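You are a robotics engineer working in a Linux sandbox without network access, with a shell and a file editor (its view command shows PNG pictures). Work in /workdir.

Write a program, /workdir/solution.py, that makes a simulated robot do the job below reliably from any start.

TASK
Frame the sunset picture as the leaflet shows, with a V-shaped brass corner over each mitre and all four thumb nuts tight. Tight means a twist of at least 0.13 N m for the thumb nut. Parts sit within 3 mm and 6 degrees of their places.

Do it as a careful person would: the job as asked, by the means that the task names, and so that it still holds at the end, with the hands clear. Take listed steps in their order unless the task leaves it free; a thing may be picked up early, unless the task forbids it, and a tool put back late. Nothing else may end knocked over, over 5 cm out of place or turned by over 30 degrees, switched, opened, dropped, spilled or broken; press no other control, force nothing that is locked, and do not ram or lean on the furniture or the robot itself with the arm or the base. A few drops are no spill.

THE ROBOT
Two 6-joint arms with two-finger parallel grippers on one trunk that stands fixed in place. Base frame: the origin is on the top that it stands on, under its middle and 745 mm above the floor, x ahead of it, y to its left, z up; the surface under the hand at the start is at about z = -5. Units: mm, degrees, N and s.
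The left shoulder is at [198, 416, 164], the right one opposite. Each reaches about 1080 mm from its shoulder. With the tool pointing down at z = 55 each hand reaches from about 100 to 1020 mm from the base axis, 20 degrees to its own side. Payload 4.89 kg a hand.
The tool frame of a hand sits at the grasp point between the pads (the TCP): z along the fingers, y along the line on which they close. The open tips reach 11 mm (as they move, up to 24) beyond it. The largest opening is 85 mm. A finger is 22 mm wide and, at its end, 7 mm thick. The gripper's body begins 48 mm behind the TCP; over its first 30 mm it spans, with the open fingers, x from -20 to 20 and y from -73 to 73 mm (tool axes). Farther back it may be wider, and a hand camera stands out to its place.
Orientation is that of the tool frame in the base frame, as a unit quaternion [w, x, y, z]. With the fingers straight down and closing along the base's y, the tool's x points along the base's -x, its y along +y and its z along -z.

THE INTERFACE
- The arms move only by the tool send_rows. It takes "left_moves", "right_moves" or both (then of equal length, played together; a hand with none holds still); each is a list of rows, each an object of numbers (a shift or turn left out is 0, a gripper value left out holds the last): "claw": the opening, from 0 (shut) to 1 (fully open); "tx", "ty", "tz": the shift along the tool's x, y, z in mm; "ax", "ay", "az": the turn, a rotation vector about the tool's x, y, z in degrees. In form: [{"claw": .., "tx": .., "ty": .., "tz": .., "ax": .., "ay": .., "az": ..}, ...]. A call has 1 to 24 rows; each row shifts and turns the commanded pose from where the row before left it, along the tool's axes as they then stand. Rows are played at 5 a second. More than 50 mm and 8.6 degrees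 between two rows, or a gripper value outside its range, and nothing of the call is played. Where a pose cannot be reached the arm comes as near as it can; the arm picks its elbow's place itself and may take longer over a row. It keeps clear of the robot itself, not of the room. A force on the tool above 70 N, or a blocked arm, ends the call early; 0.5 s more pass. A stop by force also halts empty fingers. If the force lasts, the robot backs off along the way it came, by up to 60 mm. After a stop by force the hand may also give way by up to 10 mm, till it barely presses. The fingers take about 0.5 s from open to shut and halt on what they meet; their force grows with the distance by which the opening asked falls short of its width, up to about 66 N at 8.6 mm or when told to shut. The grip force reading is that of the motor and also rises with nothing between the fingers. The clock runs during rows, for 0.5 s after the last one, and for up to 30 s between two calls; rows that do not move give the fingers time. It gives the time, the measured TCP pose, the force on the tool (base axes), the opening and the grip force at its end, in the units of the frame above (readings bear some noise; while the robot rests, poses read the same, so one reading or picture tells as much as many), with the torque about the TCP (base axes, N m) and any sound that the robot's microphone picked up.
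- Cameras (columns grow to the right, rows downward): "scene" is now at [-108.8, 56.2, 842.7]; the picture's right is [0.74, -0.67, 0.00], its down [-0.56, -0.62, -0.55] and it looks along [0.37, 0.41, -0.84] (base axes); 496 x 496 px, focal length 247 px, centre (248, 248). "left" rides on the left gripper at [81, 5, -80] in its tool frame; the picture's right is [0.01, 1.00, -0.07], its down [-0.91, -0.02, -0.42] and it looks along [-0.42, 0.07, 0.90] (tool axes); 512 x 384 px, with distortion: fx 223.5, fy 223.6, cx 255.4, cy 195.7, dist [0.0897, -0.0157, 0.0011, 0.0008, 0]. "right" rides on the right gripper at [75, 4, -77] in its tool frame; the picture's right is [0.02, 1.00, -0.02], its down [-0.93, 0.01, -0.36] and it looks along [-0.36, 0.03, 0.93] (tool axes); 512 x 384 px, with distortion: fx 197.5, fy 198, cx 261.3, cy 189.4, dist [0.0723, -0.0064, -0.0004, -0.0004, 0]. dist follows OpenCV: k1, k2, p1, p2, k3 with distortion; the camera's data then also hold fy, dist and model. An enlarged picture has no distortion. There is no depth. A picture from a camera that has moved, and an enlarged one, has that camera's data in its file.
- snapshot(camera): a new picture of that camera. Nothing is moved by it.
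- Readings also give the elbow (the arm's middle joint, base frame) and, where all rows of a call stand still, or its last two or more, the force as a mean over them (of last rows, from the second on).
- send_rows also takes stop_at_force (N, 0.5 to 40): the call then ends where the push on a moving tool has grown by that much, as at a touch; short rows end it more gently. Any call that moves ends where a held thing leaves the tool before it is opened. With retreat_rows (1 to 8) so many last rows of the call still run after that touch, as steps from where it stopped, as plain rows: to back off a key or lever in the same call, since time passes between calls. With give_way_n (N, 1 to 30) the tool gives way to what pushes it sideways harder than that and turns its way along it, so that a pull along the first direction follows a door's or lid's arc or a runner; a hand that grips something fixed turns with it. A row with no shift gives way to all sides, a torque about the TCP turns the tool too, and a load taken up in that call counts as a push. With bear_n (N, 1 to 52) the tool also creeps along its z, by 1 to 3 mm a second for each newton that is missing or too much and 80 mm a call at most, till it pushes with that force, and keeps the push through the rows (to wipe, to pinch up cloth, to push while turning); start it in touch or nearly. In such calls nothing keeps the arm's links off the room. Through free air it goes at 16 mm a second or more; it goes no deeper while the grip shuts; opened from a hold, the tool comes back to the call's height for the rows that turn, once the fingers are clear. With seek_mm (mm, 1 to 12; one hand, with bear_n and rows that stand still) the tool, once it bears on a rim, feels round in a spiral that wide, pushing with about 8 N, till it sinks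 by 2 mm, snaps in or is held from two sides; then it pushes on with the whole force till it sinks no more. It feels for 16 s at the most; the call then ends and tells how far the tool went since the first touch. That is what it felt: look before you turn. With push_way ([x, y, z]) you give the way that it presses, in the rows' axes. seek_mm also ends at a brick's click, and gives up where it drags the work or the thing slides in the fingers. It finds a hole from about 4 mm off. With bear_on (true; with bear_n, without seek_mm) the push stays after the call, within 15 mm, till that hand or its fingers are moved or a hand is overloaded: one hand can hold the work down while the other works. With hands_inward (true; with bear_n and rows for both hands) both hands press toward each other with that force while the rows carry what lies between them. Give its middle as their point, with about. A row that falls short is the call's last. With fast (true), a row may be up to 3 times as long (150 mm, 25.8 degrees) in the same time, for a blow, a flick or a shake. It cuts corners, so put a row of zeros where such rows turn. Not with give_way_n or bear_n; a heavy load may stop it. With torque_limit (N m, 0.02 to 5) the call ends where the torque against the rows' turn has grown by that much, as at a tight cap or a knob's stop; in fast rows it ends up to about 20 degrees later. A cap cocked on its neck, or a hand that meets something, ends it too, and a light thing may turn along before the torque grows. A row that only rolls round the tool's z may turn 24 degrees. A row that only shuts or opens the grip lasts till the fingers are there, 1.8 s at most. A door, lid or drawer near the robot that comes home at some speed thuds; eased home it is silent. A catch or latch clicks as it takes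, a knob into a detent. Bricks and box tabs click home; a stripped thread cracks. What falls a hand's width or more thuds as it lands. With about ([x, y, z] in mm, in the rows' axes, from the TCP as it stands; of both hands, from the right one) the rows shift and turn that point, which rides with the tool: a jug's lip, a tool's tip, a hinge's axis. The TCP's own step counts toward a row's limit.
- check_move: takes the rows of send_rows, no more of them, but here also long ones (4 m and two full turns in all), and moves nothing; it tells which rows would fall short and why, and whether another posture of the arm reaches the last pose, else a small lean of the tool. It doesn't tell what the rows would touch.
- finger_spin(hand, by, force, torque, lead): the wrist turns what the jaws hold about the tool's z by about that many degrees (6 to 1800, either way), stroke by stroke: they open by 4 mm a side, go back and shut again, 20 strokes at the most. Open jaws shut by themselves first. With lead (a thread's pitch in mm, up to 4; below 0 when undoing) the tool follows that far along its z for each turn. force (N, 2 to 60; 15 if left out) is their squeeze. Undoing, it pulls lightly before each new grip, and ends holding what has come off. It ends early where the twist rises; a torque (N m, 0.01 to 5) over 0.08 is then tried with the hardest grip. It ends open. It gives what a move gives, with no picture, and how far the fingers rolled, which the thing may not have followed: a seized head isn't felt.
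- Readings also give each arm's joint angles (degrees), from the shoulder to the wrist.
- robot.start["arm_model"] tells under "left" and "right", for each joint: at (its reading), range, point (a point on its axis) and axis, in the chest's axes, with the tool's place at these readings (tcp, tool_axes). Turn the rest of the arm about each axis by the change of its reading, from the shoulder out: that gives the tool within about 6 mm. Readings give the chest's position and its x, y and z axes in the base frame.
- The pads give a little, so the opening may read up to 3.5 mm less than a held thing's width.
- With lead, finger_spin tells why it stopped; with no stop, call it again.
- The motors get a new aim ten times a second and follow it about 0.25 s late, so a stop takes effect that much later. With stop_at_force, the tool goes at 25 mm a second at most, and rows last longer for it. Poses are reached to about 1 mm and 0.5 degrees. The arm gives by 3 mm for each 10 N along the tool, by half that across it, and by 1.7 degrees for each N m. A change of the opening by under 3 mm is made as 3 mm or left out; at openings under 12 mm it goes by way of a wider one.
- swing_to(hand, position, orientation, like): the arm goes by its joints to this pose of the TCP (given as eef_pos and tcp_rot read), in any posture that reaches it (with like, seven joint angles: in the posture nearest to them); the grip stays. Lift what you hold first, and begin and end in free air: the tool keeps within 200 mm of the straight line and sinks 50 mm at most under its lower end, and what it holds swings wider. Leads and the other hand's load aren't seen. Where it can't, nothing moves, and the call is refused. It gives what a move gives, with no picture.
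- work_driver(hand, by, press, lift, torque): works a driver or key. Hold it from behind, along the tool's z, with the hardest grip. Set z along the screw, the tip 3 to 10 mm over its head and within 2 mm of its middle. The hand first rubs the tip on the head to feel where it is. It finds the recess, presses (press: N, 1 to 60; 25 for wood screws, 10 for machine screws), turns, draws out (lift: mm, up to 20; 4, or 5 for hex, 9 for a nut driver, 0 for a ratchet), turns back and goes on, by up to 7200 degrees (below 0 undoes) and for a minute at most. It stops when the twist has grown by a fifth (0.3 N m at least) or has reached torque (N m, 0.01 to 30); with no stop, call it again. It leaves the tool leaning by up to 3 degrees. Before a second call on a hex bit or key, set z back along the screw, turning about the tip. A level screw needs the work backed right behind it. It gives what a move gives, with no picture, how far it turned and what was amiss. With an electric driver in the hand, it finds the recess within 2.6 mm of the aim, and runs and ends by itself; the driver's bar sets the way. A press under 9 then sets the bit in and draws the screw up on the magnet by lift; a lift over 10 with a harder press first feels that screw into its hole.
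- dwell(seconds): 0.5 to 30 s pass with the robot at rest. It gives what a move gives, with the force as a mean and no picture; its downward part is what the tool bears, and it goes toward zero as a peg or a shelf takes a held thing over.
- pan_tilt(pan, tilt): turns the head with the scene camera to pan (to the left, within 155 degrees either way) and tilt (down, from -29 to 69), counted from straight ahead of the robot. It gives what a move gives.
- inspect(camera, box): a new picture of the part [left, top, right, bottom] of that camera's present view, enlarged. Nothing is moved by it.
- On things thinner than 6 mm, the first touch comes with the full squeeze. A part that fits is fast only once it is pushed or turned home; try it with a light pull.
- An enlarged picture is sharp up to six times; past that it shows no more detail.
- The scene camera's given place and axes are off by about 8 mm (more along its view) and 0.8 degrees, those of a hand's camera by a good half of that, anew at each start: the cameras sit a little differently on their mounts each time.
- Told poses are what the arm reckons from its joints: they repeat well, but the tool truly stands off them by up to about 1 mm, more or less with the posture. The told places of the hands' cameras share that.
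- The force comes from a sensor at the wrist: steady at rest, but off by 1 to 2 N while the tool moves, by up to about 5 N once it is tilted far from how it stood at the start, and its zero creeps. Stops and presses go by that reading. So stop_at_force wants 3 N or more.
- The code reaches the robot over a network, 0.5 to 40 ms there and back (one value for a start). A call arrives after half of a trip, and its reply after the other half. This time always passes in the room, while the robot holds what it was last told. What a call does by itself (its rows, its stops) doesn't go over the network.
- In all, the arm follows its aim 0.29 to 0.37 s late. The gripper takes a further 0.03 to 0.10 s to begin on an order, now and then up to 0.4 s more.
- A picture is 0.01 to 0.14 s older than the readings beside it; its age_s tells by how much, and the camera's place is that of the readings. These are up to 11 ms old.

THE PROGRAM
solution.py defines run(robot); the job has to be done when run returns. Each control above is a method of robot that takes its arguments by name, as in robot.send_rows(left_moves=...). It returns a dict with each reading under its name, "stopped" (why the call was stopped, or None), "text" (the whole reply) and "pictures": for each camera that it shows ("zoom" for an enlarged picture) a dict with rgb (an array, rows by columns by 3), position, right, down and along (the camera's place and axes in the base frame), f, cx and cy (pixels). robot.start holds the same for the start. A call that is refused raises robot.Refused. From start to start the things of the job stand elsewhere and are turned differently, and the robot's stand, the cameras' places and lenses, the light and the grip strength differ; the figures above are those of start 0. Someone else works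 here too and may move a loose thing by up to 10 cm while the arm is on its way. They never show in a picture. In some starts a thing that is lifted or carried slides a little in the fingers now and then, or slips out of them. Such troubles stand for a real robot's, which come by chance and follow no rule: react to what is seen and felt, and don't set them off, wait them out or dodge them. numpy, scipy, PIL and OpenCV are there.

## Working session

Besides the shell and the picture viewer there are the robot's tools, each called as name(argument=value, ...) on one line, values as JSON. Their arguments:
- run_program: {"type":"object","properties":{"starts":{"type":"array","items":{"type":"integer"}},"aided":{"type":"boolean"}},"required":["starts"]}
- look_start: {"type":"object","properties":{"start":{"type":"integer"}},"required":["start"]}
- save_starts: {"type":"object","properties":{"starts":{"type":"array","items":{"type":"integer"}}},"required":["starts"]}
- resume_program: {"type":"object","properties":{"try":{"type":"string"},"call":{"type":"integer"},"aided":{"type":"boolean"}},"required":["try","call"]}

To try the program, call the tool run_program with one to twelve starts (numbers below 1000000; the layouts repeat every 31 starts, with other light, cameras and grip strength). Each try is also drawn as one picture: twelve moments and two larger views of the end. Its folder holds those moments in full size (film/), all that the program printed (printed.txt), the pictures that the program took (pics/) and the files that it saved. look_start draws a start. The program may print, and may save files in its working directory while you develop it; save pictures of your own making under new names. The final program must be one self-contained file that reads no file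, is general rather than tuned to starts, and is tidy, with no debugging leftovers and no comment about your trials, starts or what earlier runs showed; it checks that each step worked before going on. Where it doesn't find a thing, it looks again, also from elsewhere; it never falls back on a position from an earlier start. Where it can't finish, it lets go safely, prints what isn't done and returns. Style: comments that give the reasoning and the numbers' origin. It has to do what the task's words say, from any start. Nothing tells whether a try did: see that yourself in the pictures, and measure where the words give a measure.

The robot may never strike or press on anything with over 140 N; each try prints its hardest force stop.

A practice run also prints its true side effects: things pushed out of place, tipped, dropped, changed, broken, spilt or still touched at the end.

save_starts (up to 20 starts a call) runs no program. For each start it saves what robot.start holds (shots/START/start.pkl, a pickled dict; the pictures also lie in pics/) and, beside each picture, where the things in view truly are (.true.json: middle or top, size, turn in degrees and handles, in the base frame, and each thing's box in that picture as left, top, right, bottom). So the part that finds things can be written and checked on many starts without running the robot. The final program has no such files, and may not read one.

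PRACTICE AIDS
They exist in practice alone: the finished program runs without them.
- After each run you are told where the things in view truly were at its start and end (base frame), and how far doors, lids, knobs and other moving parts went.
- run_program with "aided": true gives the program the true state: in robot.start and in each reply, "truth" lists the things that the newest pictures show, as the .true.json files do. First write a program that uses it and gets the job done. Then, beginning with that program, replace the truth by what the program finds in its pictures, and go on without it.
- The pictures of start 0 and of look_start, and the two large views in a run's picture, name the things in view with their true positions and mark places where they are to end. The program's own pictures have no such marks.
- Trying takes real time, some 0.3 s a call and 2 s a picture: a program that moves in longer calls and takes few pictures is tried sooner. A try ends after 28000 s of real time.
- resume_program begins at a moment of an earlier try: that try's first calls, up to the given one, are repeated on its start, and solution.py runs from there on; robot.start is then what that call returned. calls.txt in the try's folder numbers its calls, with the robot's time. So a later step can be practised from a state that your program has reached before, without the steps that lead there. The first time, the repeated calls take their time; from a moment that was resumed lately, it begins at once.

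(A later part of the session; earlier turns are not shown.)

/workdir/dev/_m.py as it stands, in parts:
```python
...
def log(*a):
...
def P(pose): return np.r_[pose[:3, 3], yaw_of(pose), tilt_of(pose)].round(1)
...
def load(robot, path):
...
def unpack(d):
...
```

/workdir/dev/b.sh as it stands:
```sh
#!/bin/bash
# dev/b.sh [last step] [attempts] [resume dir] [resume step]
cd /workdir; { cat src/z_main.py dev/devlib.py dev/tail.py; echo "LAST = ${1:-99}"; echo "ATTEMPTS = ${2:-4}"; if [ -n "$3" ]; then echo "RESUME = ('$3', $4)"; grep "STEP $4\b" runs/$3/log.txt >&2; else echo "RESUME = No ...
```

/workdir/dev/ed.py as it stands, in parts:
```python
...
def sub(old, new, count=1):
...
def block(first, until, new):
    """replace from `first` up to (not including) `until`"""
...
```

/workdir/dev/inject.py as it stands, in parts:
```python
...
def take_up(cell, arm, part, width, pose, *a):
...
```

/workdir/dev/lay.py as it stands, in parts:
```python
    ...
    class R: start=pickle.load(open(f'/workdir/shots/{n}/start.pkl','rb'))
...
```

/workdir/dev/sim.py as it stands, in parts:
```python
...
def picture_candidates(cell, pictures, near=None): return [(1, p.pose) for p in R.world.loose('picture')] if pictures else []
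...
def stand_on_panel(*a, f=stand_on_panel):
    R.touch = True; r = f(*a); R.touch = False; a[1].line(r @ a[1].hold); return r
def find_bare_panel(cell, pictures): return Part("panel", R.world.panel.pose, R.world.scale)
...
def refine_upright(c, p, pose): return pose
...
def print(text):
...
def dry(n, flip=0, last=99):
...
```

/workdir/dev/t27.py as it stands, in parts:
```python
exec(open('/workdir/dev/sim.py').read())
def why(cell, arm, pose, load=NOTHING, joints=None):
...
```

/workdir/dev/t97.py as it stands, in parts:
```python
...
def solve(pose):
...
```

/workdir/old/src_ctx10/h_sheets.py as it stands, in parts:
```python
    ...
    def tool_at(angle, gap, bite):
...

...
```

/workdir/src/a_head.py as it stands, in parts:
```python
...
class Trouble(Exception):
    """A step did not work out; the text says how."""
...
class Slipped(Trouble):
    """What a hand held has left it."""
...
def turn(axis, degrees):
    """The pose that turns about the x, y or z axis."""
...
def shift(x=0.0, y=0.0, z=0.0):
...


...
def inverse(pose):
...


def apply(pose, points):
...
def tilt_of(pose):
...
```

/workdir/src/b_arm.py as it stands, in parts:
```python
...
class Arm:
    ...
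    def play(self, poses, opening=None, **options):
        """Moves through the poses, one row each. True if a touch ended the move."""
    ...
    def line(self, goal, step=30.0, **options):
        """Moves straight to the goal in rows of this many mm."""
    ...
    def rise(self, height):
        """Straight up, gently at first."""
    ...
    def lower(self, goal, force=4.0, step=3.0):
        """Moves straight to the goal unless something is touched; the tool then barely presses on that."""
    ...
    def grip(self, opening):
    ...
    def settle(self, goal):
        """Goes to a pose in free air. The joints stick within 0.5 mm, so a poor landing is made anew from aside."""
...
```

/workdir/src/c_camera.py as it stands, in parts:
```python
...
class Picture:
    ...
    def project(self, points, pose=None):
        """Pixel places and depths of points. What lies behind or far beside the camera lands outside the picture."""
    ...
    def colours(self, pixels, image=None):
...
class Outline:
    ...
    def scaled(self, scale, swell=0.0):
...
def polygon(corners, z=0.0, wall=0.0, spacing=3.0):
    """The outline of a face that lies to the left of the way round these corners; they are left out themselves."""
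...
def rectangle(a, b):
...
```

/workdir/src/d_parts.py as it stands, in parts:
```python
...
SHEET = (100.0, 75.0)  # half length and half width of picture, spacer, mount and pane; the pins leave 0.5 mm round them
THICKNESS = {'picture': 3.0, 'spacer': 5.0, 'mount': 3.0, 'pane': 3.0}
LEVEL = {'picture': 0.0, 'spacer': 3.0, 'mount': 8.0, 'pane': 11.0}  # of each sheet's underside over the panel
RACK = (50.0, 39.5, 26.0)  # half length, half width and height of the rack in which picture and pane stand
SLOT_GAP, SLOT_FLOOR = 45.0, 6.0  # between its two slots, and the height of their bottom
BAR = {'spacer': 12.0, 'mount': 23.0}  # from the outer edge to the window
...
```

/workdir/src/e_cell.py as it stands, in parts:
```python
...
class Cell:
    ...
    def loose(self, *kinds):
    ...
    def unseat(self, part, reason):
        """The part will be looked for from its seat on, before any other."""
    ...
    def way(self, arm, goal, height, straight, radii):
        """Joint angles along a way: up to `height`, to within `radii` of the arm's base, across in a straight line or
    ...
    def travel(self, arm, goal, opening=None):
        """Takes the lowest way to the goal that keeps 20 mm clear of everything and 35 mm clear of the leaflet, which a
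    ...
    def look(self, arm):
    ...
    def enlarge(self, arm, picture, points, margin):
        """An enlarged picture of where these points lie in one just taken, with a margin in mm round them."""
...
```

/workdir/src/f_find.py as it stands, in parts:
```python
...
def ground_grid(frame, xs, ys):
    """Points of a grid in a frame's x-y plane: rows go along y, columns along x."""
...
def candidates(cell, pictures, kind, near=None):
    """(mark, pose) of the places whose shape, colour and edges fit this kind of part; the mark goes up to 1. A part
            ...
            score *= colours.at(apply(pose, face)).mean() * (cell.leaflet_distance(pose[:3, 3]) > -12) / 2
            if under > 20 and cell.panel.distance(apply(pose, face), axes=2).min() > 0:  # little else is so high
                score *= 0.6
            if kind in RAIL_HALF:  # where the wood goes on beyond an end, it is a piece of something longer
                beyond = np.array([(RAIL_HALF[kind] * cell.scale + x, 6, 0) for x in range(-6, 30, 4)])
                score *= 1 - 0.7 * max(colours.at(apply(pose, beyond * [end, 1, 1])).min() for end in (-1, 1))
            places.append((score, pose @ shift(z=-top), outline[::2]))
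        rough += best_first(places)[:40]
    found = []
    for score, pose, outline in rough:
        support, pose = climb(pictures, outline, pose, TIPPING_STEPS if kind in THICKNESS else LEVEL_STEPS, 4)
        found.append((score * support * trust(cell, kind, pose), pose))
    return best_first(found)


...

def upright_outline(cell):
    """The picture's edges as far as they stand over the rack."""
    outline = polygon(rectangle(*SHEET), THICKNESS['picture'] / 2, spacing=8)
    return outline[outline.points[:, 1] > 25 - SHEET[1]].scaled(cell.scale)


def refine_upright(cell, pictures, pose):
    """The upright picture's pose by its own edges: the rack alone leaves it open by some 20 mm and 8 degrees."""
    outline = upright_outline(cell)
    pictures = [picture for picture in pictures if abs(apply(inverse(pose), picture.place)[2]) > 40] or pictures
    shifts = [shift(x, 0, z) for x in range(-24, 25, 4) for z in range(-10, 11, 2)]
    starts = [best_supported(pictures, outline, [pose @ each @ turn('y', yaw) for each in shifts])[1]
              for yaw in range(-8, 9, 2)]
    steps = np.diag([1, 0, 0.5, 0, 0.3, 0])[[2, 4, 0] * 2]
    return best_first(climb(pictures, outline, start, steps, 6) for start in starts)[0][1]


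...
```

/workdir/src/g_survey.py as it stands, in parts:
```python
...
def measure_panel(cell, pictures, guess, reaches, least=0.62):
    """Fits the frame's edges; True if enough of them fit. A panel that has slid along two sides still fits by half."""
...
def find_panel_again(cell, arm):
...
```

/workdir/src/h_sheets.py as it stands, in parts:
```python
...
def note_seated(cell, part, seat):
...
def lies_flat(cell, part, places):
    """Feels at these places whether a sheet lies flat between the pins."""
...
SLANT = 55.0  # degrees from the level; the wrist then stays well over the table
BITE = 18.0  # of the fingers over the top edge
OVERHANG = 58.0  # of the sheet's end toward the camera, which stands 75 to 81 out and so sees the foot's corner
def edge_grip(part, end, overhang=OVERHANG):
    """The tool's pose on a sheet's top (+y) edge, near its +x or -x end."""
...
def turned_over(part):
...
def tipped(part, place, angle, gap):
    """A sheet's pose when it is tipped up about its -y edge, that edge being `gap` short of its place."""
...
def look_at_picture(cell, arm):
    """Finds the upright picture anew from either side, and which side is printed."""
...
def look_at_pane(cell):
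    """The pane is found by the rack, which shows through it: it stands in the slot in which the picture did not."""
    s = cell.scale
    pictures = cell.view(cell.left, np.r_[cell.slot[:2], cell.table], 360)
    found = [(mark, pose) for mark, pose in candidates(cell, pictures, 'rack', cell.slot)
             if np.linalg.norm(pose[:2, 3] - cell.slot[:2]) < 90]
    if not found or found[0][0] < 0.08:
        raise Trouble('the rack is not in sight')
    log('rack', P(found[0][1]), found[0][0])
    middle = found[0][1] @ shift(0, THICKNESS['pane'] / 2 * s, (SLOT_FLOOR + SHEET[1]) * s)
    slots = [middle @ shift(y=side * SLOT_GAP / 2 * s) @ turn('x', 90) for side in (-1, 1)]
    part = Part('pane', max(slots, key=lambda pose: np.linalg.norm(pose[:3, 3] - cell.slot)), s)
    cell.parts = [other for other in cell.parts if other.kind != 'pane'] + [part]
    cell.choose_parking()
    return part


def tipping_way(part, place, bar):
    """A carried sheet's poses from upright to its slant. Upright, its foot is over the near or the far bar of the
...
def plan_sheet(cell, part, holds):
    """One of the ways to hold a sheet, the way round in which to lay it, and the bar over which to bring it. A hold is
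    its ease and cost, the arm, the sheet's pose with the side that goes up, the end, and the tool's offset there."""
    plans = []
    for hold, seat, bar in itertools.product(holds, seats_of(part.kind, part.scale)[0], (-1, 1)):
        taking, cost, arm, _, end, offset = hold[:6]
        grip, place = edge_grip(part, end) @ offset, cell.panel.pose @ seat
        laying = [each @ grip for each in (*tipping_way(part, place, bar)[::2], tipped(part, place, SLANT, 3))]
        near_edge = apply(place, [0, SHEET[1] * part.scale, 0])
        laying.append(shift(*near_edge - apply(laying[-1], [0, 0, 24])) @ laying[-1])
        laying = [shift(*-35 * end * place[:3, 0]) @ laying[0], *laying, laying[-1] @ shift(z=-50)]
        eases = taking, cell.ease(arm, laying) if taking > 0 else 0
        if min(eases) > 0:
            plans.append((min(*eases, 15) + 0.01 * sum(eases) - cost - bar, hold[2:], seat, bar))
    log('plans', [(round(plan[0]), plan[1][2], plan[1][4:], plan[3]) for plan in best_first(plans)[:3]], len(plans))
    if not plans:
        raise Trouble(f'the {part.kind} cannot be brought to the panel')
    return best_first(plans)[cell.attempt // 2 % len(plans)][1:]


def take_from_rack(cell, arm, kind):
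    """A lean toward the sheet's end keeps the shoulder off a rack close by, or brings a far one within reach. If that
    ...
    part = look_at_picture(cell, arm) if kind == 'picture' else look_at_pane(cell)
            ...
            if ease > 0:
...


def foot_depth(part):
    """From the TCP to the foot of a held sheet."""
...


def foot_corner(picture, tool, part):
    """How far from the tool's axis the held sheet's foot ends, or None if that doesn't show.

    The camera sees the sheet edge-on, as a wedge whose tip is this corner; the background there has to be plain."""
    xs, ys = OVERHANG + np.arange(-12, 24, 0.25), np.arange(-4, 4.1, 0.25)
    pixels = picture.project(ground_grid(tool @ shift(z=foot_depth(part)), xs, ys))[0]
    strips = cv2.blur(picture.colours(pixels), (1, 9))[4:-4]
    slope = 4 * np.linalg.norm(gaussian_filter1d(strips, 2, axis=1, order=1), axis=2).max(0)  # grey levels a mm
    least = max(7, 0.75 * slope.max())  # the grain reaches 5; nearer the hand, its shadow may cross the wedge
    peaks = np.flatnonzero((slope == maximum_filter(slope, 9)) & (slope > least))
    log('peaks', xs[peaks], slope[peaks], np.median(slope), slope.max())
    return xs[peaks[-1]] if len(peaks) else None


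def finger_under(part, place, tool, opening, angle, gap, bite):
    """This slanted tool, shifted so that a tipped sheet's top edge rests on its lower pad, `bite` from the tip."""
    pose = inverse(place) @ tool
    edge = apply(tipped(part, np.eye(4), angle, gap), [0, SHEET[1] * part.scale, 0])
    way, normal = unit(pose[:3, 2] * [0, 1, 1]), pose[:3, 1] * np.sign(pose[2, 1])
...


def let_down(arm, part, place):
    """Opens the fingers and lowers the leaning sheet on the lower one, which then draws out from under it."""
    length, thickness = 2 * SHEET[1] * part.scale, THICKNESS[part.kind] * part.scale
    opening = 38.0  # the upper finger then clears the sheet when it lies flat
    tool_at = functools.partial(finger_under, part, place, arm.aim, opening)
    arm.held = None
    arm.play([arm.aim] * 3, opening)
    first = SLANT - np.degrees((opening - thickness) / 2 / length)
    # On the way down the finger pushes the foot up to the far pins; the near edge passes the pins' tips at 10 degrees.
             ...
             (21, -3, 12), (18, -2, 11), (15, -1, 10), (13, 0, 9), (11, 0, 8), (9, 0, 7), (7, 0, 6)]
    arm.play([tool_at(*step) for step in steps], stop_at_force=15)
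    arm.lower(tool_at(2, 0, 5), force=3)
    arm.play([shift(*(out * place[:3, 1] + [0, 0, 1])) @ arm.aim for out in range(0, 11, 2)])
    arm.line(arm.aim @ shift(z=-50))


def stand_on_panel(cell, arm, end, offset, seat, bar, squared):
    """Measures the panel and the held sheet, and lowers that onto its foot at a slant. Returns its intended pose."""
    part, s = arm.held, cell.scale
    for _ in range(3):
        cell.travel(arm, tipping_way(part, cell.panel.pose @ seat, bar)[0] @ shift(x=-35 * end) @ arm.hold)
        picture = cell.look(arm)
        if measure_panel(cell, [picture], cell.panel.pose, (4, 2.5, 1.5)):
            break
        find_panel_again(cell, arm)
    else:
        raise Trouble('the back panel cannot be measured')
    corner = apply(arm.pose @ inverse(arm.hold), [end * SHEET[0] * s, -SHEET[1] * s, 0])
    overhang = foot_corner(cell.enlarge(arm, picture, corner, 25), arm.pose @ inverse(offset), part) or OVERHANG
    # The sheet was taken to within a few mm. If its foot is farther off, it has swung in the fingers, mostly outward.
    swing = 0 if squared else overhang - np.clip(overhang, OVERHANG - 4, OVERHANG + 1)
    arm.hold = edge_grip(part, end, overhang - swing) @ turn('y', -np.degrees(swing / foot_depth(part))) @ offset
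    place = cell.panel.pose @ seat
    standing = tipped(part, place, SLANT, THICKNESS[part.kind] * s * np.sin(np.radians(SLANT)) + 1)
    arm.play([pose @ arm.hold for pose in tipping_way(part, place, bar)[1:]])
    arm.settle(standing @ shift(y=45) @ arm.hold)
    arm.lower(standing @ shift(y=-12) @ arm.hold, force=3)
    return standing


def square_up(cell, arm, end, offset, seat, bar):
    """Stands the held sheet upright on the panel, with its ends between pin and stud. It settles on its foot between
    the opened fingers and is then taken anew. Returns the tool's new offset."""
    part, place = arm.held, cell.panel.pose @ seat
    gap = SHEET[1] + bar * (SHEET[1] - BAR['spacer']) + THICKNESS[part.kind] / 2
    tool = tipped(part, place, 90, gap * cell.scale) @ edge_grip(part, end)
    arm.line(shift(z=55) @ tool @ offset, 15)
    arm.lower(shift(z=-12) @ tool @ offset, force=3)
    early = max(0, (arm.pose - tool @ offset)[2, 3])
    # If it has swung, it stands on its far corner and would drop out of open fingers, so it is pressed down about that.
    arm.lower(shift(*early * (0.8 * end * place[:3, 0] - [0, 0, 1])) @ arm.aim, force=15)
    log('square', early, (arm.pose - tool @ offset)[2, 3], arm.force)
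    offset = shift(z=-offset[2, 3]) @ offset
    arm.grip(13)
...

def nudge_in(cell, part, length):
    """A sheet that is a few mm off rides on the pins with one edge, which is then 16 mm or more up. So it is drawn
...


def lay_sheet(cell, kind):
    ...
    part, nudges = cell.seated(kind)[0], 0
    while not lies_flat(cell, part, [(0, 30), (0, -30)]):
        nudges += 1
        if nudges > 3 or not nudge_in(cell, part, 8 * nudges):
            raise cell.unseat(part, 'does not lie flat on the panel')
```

View /workdir/dev/m.png

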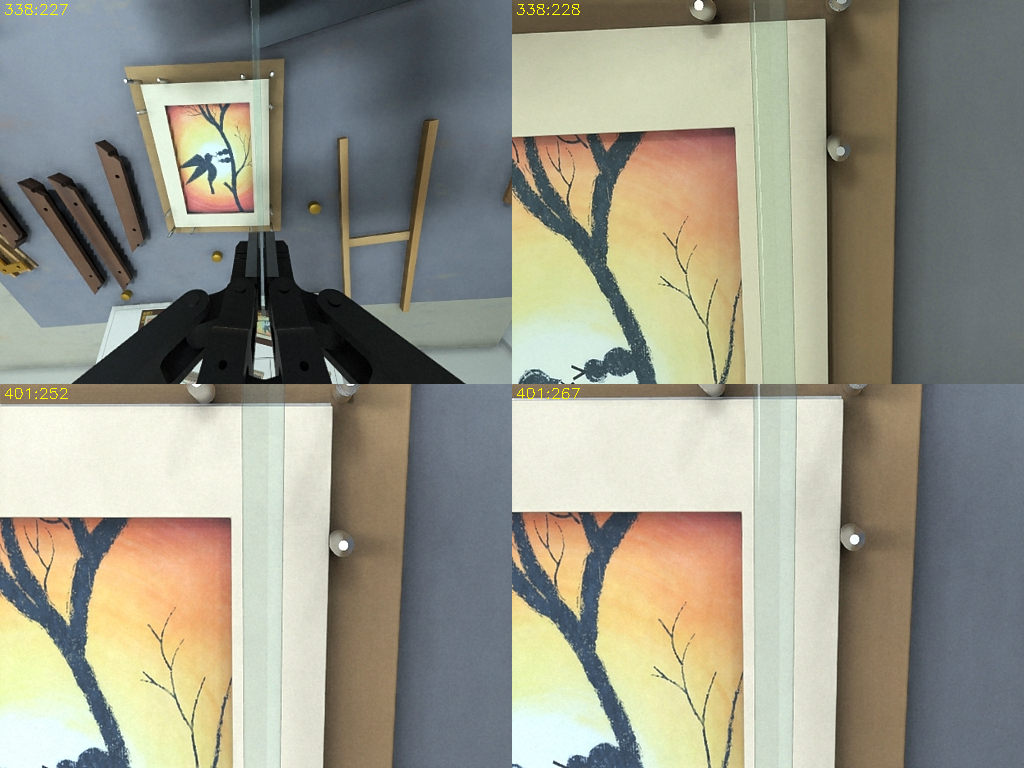

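```bash
cd /workdir && cat > /tmp/e3.py <<'EOF'
exec(open('/workdir/dev/ed.py').read())
block('def upright_outline', 'def refine_upright', '''def upright_outline(cell, half=SHEET):
    """The edges of the picture, or of its print, as far as they stand over the rack."""
    outline = polygon(rectangle(*half), THICKNESS['picture'] / 2, spacing=8)
    return outline[outline.points[:, 1] > 25 - SHEET[1]].scaled(cell.scale)


''')
sub('''    outline = upright_outline(cell)
    pictures = [picture for''','''    outline = upright_outline(cell) + upright_outline(cell, PRINT)
    pictures = [picture for''')
sub('''THICKNESS = {'picture': 3.0''','''PRINT = (83.0, 58.0)  # the same of the sunset, inside its white margin
THICKNESS = {'picture': 3.0''')
sub('''    found = [(mark, pose) for mark, pose in candidates(cell, pictures, 'rack', cell.slot)
             if np.linalg.norm(pose[:2, 3] - cell.slot[:2]) < 90]
''','''    found = [(mark, pose) for mark, pose in candidates(cell, pictures, 'rack', cell.slot)
             if np.all(np.abs(np.abs(apply(inverse(pose), cell.slot)[:2]) - (0, SLOT_GAP / 2 * s)) < (60, 8 + cell.attempt))]
''')
block('def take_from_rack(', 'def foot_depth', '''def tipping_out(part, way, angle):
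    """Shifts of a sheet's top edge that tip it by this angle while they draw it up its slot. That is 1 mm wider than
    the sheet, which allows 57 degrees for each mm of depth left; 48 are used."""
    length, depth = 2 * SHEET[1] * part.scale - BITE / 2, (RACK[2] - SLOT_FLOOR) * part.scale + 2
    return [shift(*length * np.sin(np.radians(each)) * way[:2], depth - 48 / each - length * (1 - np.cos(np.radians(each))))
            for each in np.geomspace(48 / depth, angle, 12)] if angle else [np.eye(4)]


def take_from_rack(cell, arm, kind):
    """A lean toward the sheet's end keeps the shoulder off a rack close by, or brings a far one within reach. If that
    is not enough, the tool also leans across the sheet, toward the base. The sheet is then tipped into line with the
    pads, as it would slip if it snapped there on leaving the slot."""
    part = look_at_picture(cell, arm) if kind == 'picture' else look_at_pane(cell)
    thickness, sides, holds = THICKNESS[kind] * part.scale, [part.pose] + [turned_over(part)] * (kind == 'pane'), []
    hinge = shift(0, SHEET[1] * part.scale - BITE / 2, thickness / 2)
    for pose, end, lean in itertools.product(sides, (1, -1), (0, 15, 25)):
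        side = np.sign(apply(inverse(pose), arm.chain.base)[2])
        for across in range(0, 33, 4):
            tool = pose @ hinge @ turn('x', side * across) @ inverse(hinge) @ edge_grip(part, end) @ turn('y', -lean)
            tools = [tool] + [each @ tool for each in tipping_out(part, side * pose[:3, 2], across)]
            ease = cell.ease(arm, [tool @ shift(z=-BITE - 25), tool, shift(z=50) @ tools[-1]])
            if ease > 0:  # at the greatest lean the camera may not see the sheet's foot
                holds.append((ease, lean ** 2 / 40 + 1.5 * across, arm, tools, end, turn('y', -lean), across))
                break
    (_, tools, end, offset, across), seat, bar = plan_sheet(cell, part, holds)
    log('lean', round(tilt_of(offset)), across)
    cell.travel(arm, tools[0] @ shift(z=-BITE - 25), opening=30)
    if arm.lower(tools[0], force=5, step=5):
        raise Trouble(f'the fingers met something over the {kind}')
    if across:
        arm.grip(0)
        arm.play(tools, stop_at_force=30)
    take_up(cell, arm, part, thickness, arm.aim @ inverse(edge_grip(part, end) @ offset), 2.5 + across / 2)
    return end, offset, seat, bar


''')
block('def foot_corner(', 'def finger_under', '''def foot_corner(picture, tool, part):
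    """How far from the tool's axis the held sheet's foot ends. The camera sees the sheet edge-on, as a wedge whose tip
    is this corner. If the sheet reaches on under the camera, it shows as an endless band instead."""
    xs, ys = OVERHANG + np.arange(-30, 24, 0.25), np.arange(-4, 4.1, 0.25)
    pixels = picture.project(ground_grid(tool @ shift(z=foot_depth(part)), xs, ys))[0]
    strips = cv2.blur(picture.colours(pixels), (1, 9))[4:-4]
    slope = 4 * np.linalg.norm(gaussian_filter1d(strips, 2, axis=1, order=1), axis=2).max(0)  # grey levels a mm
    log('band', np.ptp(strips[:, -16:].mean(1), axis=0).max())
    for within in (xs > OVERHANG - 12, xs > 0):  # nearer the hand, its shadow may cross the wedge
        least = max(7, 0.75 * slope[within].max())  # the grain reaches 5
        peaks = np.flatnonzero(within & (slope == maximum_filter(slope, 9)) & (slope > least))
        log('peaks', xs[peaks], slope[peaks], np.median(slope), slope.max())
        if len(peaks):
            return xs[peaks[-1]]
    return xs[-1] if np.ptp(strips[:, -16:].mean(1), axis=0).max() > 8 else OVERHANG


''')
sub('''def let_down(arm, part, place):
    """Opens the fingers and lowers the leaning sheet on the lower one, which then draws out from under it."""
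    length, thickness''','''def let_down(cell, arm, seat):
    """Opens the fingers and lowers the leaning sheet on the lower one, which then draws out from under it. If a corner
    catches between a pin and a stud, the upper finger meets the sheet; it is then taken up again, and this is False."""
    part, place, start = arm.held, cell.panel.pose @ seat, arm.aim
    length, thickness''')
sub('''    tool_at = functools.partial(finger_under, part, place, arm.aim, opening)
    arm.held = None
    arm.play([arm.aim] * 3, opening)
''','''    tool_at = functools.partial(finger_under, part, place, start, opening)
    arm.held = None
    note_seated(cell, part, seat)
    arm.play([start] * 3, opening)
''')
sub('''    arm.play([tool_at(*step) for step in steps], stop_at_force=15)
''','''    if arm.play([tool_at(*step) for step in steps], stop_at_force=15):
        log('caught')
        part.seat = None
        arm.lower(start, force=15)
        take_up(cell, arm, part, thickness, arm.aim @ inverse(arm.hold), 4.5)
        return False
''')
block('''    arm.line(arm.aim @ shift(z=-50))


def stand_on_panel''', 'def nudge_in', '''    arm.line(arm.aim @ shift(z=-50))
    return True


def show_foot(cell, arm, end, offset, seat, bar):
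    """Brings the held sheet upright over the panel, measures that, and returns the overhang of the sheet's foot."""
    part, s = arm.held, cell.scale
    for _ in range(3):
        cell.travel(arm, tipping_way(part, cell.panel.pose @ seat, bar)[0] @ shift(x=-35 * end) @ arm.hold)
        picture = cell.look(arm)
        if measure_panel(cell, [picture], cell.panel.pose, (4, 2.5, 1.5)):
            corner = apply(arm.pose @ inverse(arm.hold), [end * SHEET[0] * s, -SHEET[1] * s, 0])
            return foot_corner(cell.enlarge(arm, picture, corner, 25), arm.pose @ inverse(offset), part)
        find_panel_again(cell, arm)
    raise Trouble('the back panel cannot be measured')


def stand_on_panel(cell, arm, seat, bar):
    """Lowers the held sheet onto its foot at a slant. Returns how much sooner than expected that touches."""
    part, place = arm.held, cell.panel.pose @ seat
    standing = tipped(part, place, SLANT, THICKNESS[part.kind] * part.scale * np.sin(np.radians(SLANT)) + 1)
    arm.play([pose @ arm.hold for pose in tipping_way(part, place, bar)[1:]])
    arm.settle(standing @ shift(y=45) @ arm.hold)
    arm.lower(standing @ shift(y=-12) @ arm.hold, force=3)
    log('foot short', (inverse(standing) @ arm.pose @ inverse(arm.hold))[1, 3])
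    return (inverse(standing) @ arm.pose @ inverse(arm.hold))[1, 3]


def square_up(cell, arm, end, offset, seat, bar, nearer):
    """Stands the held sheet upright on the panel, with its ends between pin and stud. It settles on its foot between
    the opened fingers and is then taken anew, so much nearer to its end. Returns the tool's new offset."""
    part, place = arm.held, cell.panel.pose @ seat
    gap = SHEET[1] + bar * (SHEET[1] - BAR['spacer']) + THICKNESS[part.kind] / 2
    tool = tipped(part, place, 90, gap * cell.scale) @ edge_grip(part, end, OVERHANG + nearer)
    arm.line(shift(z=55) @ tool @ offset, 15)
    arm.lower(shift(z=-12) @ tool @ offset, force=3)
    early = max(0, (arm.pose - tool @ offset)[2, 3])
    # If it has swung, it stands on its far corner and would drop out of open fingers, so it is pressed down about that.
    arm.lower(shift(*early * (0.8 * end * place[:3, 0] - [0, 0, 1])) @ arm.aim, force=15)
    log('square', early, (arm.pose - tool @ offset)[2, 3], arm.force, nearer)
    offset = shift(z=-offset[2, 3]) @ offset
    arm.grip(13)
    arm.hold = edge_grip(part, end) @ offset
    arm.lower(shift(*nearer * end * place[:2, 0], (tool - arm.aim)[2, 3]) @ arm.aim, force=8)
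    arm.grip(0)
    if arm.opening < 1.2:
        raise Slipped(f'the {part.kind} slipped from the fingers')
    arm.rise(45)
    return offset


def set_sheet_in(cell, arm, end, offset, seat, bar):
    """Lays the held sheet between the pins. It is squared up and taken anew if its end is out of sight, if it catches
    on the way down, or if its foot touches early or late: it has then slid or swung unseen."""
    part = arm.held
    for squared, tolerance in enumerate((3.5, 5.5, 5.5, np.inf, np.inf)):
        overhang = show_foot(cell, arm, end, offset, seat, bar)
        hidden = overhang > OVERHANG + 21 and squared < 3
        if not hidden:
            # The sheet was taken to within a few mm. A foot that is farther off has swung there, mostly outward.
            swing = 0 if squared else overhang - np.clip(overhang, OVERHANG - 4, OVERHANG + 1)
            swung = turn('y', -np.degrees(swing / foot_depth(part)))
            arm.hold = edge_grip(part, end, overhang - swing) @ swung @ offset
            if abs(stand_on_panel(cell, arm, seat, bar)) < tolerance and let_down(cell, arm, seat):
                return
            arm.line(tipped(part, cell.panel.pose @ seat, SLANT, 4) @ shift(y=55) @ arm.hold, 10)
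        offset = square_up(cell, arm, end, offset, seat, bar, 20 * hidden)
    raise Trouble(f'the {part.kind} does not go in between the pins')


''')
sub('''    while not lies_flat(cell, part, [(0, 30), (0, -30)]):
        nudges += 1
        if nudges > 3 or not nudge_in(cell, part, 8 * nudges):
            raise cell.unseat(part, 'does not lie flat on the panel')
''','''    try:
        while not lies_flat(cell, part, [(0, 30), (0, -30)]):
            nudges += 1
            if nudges > 3 or not nudge_in(cell, part, 8 * nudges):
                raise cell.unseat(part, 'does not lie flat on the panel')
    except Blocked as stop:
        raise cell.unseat(part, 'seems to stand in the way') from stop
''')
sub('''its ease and cost, the arm, the sheet's pose with the side that goes up, the end, and the tool's offset there."""''','''its ease and cost, the arm, where it is taken, the end, and the tool's offset there."""''')
EOF
python3 /tmp/e3.py; python3 dev/final.py -n -l; grep -n "stand_on_panel\|let_down\|foot_corner" dev/*.py | grep -v "^dev/_m\|^dev/t[0-9]" | cut -c1-160; cat dev/inject.py
```

```text
1754              if np.all(np.abs(np.abs(apply(inverse(pose), cell.slot)[:2]) - (0, SLOT_GAP / 2 * s)) < (60, 8 + cell.attempt))]
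1796     return [shift(*length * np.sin(np.radians(each)) * way[:2], depth - 48 / each - length * (1 - np.cos(np.radians(each))))
lines 2841 long 2
unused top []
unused attr set() []
shadows in shift {'z'}
shadows in lying {'z'}
shadows in __init__ {'z'}
shadows in pose {'z'}
shadows in polygon {'z'}
shadows in circle {'z'}
shadows in leaflet_distance {'z'}
shadows in refine_upright {'z'}
shadows in slide_frame {'z'}
shadows in solids_of {'z'}
shadows in resting {'z'}
dev/sim.py:51:def stand_on_panel(*a, f=stand_on_panel):
dev/sim.py:61:def foot_corner(*a): return None
# practice only: lets parts fall on purpose, to try the recovery
FUSE = [None]; RNG = [None]
_send, _take_up, _carry_out = Arm.send, take_up, carry_out
ARMED = [False]
def send(self, rows, **options):
    if self.held and FUSE[0] is not None and not options:
        k = int(max(0, FUSE[0]) / 0.2)
        if k < len(rows):
            FUSE[0] = None; was = self.opening
            rows = [dict(r) for r in rows[:k + 3]] + [{}] * max(0, k + 3 - len(rows)); rows[k]['claw'] = max(was + 5, 12.5) / 85
            _send(self, [r or {'tx': 0} for r in rows]); self.reset_aim(); log('DROPPED', self.held.kind, P(self.pose))
            raise Trouble('dropped')
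        FUSE[0] -= 0.2 * len(rows) + 0.5
    elif options: FUSE[0] = None
    return _send(self, rows, **options)
Arm.send = send
def take_up(cell, arm, part, width, pose, *a):
    if ARMED[0]: FUSE[0] = RNG[0].uniform(0.6, 7.5 if part.kind in UPRIGHT else 5.0); ARMED[0] = False
    _take_up(cell, arm, part, width, pose, *a)
def carry_out(cell, name, *a):
    if RNG[0] is None: RNG[0] = np.random.default_rng(int(abs(sum(START[0]['pictures']['scene']['position'])) * 10) + SEED)
    ARMED[0] = RNG[0].random() < max([p for k, p in CHANCE.items() if k in name and 'find' not in name] or [0]); FUSE[0] = None
    ok = _carry_out(cell, name, *a)
    if not ok: print(f'FAILED {name}')
    return ok or any(k in name for k in GO_ON)
_tighten = tighten
def tighten(cell, nut):
    if CHANCE.get("tighten"): return _tighten(cell, nut)
    nut.done = True
def print(text):
    log(text)
    if 'FAILED' in text or 'NOT' in text: builtins.print(f'[{CALLS[0]}]', text[:150], flush=True)

_set_sheet_in = set_sheet_in
def set_sheet_in(cell, arm, end, offset, seat, bar):
    part, r = arm.held, RNG[0]; off = np.eye(4)
    if CHANCE.get('misplace') and cell.attempt == 0:
        off = lying(r.choice([-1, 1]) * r.uniform(2, 9) * (r.random() < .8), r.uniform(-9, 6) * (r.random() < .5), 0, r.uniform(-3, 3) * (r.random() < .4)); log('MISPLACED', P(off))
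    _set_sheet_in(cell, arm, end, offset, seat @ off, bar)
    part.seat, part.pose = seat, cell.panel.pose @ seat
```

```bash
cd /workdir && cat > /tmp/e4.py <<'EOF'
exec(open('/workdir/dev/ed.py').read())
sub('''    found = [(mark, pose) for mark, pose in candidates(cell, pictures, 'rack', cell.slot)
             if np.all(np.abs(np.abs(apply(inverse(pose), cell.slot)[:2]) - (0, SLOT_GAP / 2 * s)) < (60, 8 + cell.attempt))]
''','''    found = []
    for mark, pose in candidates(cell, pictures, 'rack', cell.slot):
        along, across, _ = np.abs(apply(inverse(pose), cell.slot))
        if along < 60 and abs(across - SLOT_GAP / 2 * s) < 8 + cell.attempt:  # or else its side was taken for its top
            found.append((mark, pose))
''')
sub('''    return [shift(*length * np.sin(np.radians(each)) * way[:2], depth - 48 / each - length * (1 - np.cos(np.radians(each))))
            for each in np.geomspace(48 / depth, angle, 12)] if angle else [np.eye(4)]
''','''    return [shift(*length * np.sin(each) * way[:2], length * (np.cos(each) - 1) + depth - 48 / np.degrees(each))
            for each in np.radians(np.geomspace(48 / depth, angle, 12) if angle else [])]
''')
sub('''    """Shifts of a sheet's top edge that tip it by this angle while they draw it up its slot. That is 1 mm wider than
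    the sheet, which allows 57 degrees for each mm of depth left; 48 are used."""''','''    """Shifts of a sheet's top edge that tip it by this angle while they draw it up its slot. That is 1 mm wider than
    the sheet, which allows 57 degrees divided by the depth that is left; 48 are used."""''')
s=open('/workdir/dev/sim.py').read()
s=s.replace("R.touch = True; r = f(*a); R.touch = False; a[1].line(r @ a[1].hold); return r","R.touch = True; r = f(*a); R.touch = False; h = a[1]; h.line(h.aim @ inverse(h.hold) @ shift(y=12) @ h.hold); return 0").replace("def foot_corner(*a): return None","def foot_corner(*a): return OVERHANG")
open('/workdir/dev/sim.py','w').write(s)
EOF
python3 /tmp/e4.py; python3 dev/final.py -n -l | head -3; cat > dev/t98.py <<'EOF'
exec(open('/workdir/dev/sim.py').read())
for n in sys.argv[1:]:
    dry(int(n)%31,int(n)//31,7)
    builtins.print('    ',[l.split('] lean')[1] for l in LOG if '] lean' in l])
EOF
python3 dev/t98.py 12 43 74 22 53 84 3 8 2>&1 | cut -c1-200; cat > dev/t99.py <<'EOF'
exec(open('/workdir/dev/off.py').read())
for s in (74,12,43,446,477):
    cell=load(None,f'runs/063_start{s}/state_2.pkl')
    pics=[unpack(p) for p in pickle.load(open(f'runs/063_start{s}/pics.pkl','rb')) if 57<p['call']<67][:2]
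    part=cell.loose('picture')[0]
    f=picture_candidates(cell,pics,apply(part.pose,[0,75,0]))
    builtins.print(s,P(f[0][1]),P(refine_upright(cell,pics,f[0][1])),[round(apply(inverse(f[0][1]),p.place)[2]) for p in pics])
    if s!=74:
        cell=load(None,f'runs/063_start{s}/state_3.pkl'); c=CALLS[0]
        pics=[unpack(p) for p in pickle.load(open(f'runs/063_start{s}/pics.pkl','rb')) if c<p['call']][:1]
        builtins.print([(round(m,2),apply(inverse(p),cell.slot)[:2].round()) for m,p in candidates(cell,pics,'rack',cell.slot)[:6]])
EOF
python3 dev/t99.py
```

```text
lines 2844 long 0
unused top []
unused attr set() []
12 2s 49 leaflet=104@0.5 sheet=230@0.98 arm=185@0.14  [' 0', ' 0']    ['2: the picture cannot be brought to the panel.', 'FAILED']
     []
12 2s 47 leaflet=104@0.5 sheet=230@0.98 arm=185@0.14  [' 0', ' 0']    ['2: the picture cannot be brought to the panel.', 'FAILED']
     []
12 2s 41 leaflet=104@0.5 sheet=230@0.98 arm=185@0.14  [' 0', ' 0']   ['2l', '2l'] ['2: the picture cannot be brought to the panel.', 'FAILED']
     []
22 3s 90 leaflet=89@0.8 sheet=27@0.25 arm=71@0.70  [' 0', ' 0']    ['2: the picture cannot be brought to the panel.', 'FAILED']
     []
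22 3s 88 leaflet=89@0.8 sheet=27@0.25 arm=71@0.70  [' 0', ' 0']    ['2: the picture cannot be brought to the panel.', 'FAILED']
     []
22 3s 85 leaflet=89@0.8 sheet=27@0.25 arm=71@0.70  [' 0', ' 0']    ['2: the picture cannot be brought to the panel.', 'FAILED']
     []
3 5s 91 leaflet=101@2 sheet=77@1 arm=77@1  [' 0', ' 0']    ['2: the picture cannot be brought to the panel.', 'FAILED']
     []
8 5s 107 leaflet=57@0.1 sheet=91@1 arm=66@1  [' 0', ' 0']   ['1r'] ['2: the picture cannot be brought to the panel.', 'FAILED']
     []
74 [876.4 914.3  77.  142.2  90. ] [876.4 914.3  77.  142.2  90. ] [35, -83]
12 [878.2 918.9  77.4 -37.4  90. ] [877.8 918.5  77.4 -37.9  90. ] [163, 204]
[(np.float64(0.4), array([-19.,   0.])), (np.float64(0.2), array([-19.,  20.])), (np.float64(0.09), array([ -67., -100.])), (np.float64(0.08), array([ -42., -101.])), (np.float64(0.08), array([-19., -41.])), (np.float64(0.07), array([-194., -100.]))]
43 [878.3 917.5  76.9 -38.2  90. ] [877.5 918.2  76.9 -38.5  90. ] [170, 83]
[(np.float64(0.45), array([-18.,   0.])), (np.float64(0.24), array([-18.,  20.])), (np.float64(0.11), array([ -53., -125.])), (np.float64(0.09), array([-22., -25.])), (np.float64(0.08), array([ 107., -134.])), (np.float64(0.07), array([113., -35.]))]
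446 [876.2 919.4  76.7 -39.   90. ] [877.  918.8  76.7 -38.4  90. ] [-24, 84]
[(np.float64(0.55), array([-18.,   7.])), (np.float64(0.32), array([-17.,  25.])), (np.float64(0.11), array([-17.,  45.])), (np.float64(0.11), array([-20., -20.])), (np.float64(0.1), array([ -34., -119.])), (np.float64(0.07), array([ 111., -116.]))]
477 [877.3 921.9  76.6 -37.6  90. ] [876.1 920.4  76.6 -37.8  90. ] [-25, 77]
[(np.float64(0.5), array([-35.,   2.])), (np.float64(0.27), array([-35.,  19.])), (np.float64(0.12), array([-37., -26.])), (np.float64(0.09), array([-34.,  39.])), (np.float64(0.08), array([ -59., -118.])), (np.float64(0.07), array([ 109., -113.]))]
```

```bash
cd /workdir && python3 - <<'EOF'
exec(open('/workdir/dev/ed.py').read())
sub('''            ease = cell.ease(arm, [tool @ shift(z=-BITE - 25), tool, shift(z=50) @ tools[-1]])
            if ease > 0:  # at the greatest lean the camera may not see the sheet's foot
                holds.append((ease, lean ** 2 / 40 + 1.5 * across, arm, tools, end, turn('y', -lean), across))
''','''            ease = cell.ease(arm, [tool @ shift(z=-BITE - 25), shift(z=50) @ tools[-1]])
            if ease > 0 and arm.chain.solve(tool) is not None:
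                cost = lean ** 2 / 40 + 1.5 * across  # at the greatest lean the camera may not see the sheet's foot
                holds.append((ease, cost, arm, tools, end, turn('y', -lean), across))
''')
EOF
python3 dev/t98.py 12 43 74 22 53 84 3 8 2>&1 | cut -c1-200
```

```text
12 5s 175 leaflet=104@0.5 sheet=191@4 arm=166@end ll ['-14', '-25']    
     [' 15 12', ' 15 24']
12 5s 178 leaflet=104@0.5 sheet=191@4 arm=166@end ll ['-14', '-25']    
     [' 15 12', ' 15 24']
12 5s 170 leaflet=104@0.5 sheet=151@4 arm=165@end ll ['-25', '-11']   ['2l'] 
     [' 15 24', ' 15 12']
22 7s 226 leaflet=84@4 sheet=25@2 arm=71@0.70 ll1 ['11', '16']    
     [' 0 0', ' 0 0']
22 6s 230 leaflet=84@4 sheet=25@2 arm=71@0.70 ll1 ['11', '16']    
     [' 0 0', ' 0 0']
22 6s 231 leaflet=84@4 sheet=27@0.25 arm=71@0.70 ll1 ['16', '17']    
     [' 0 0', ' 0 0']
3 8s 217 leaflet=32@5 sheet=77@1 arm=77@1 ll ['17', '17']    
     [' 0 0', ' 0 0']
8 8s 241 leaflet=57@0.1 sheet=91@1 arm=66@1 ll ['17', '16']   ['1r'] 
     [' 0 0', ' 0 0']
```

```bash
cd /workdir && cat dev/bi.sh; cat > dev/inj2.py <<'EOF'
_lap, _lpn, _ld = look_at_picture, look_at_pane, let_down
def spoil(cell, part):
    if np.linalg.norm(part.centre - cell.left.chain.base) < 900 and cell.attempt == 0:
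        d = (27, -27)[int(abs(sum(START[0]['pictures']['scene']['position'])) * 10) % 2]; part.pose = part.pose @ shift(d); log('SPOILT', d)
    return part
def look_at_picture(cell, arm): return spoil(cell, _lap(cell, arm))
def look_at_pane(cell): return spoil(cell, _lpn(cell))
_sop = stand_on_panel; ONCE = set()
def stand_on_panel(cell, arm, seat, bar):
    if np.linalg.norm(cell.slot - cell.left.chain.base) < 900 and arm.held.kind not in ONCE:
        arm.hold = shift(7, 3) @ arm.hold; log('MISPLACED'); r = _sop(cell, arm, seat, bar) - 3
        if abs(r) < 3.5: ONCE.add(arm.held.kind)
        return r
    return _sop(cell, arm, seat, bar)
EOF
dev/b.sh 7 5; cat dev/inj2.py >> solution.py; python3 -c "import solution"
```

```text
#!/bin/bash
# dev/bi.sh "CHANCE dict" [last step] [seed]
cd /workdir; { cat src/z_main.py dev/devlib.py dev/tail.py dev/inject.py; echo "CHANCE = $1; LAST = ${2:-99}; SEED = ${3:-0}; GO_ON = (); ATTEMPTS = 7; RESUME = None"; } > dev/_m.py; ./build.sh dev/_m.py
2986 solution.py
```

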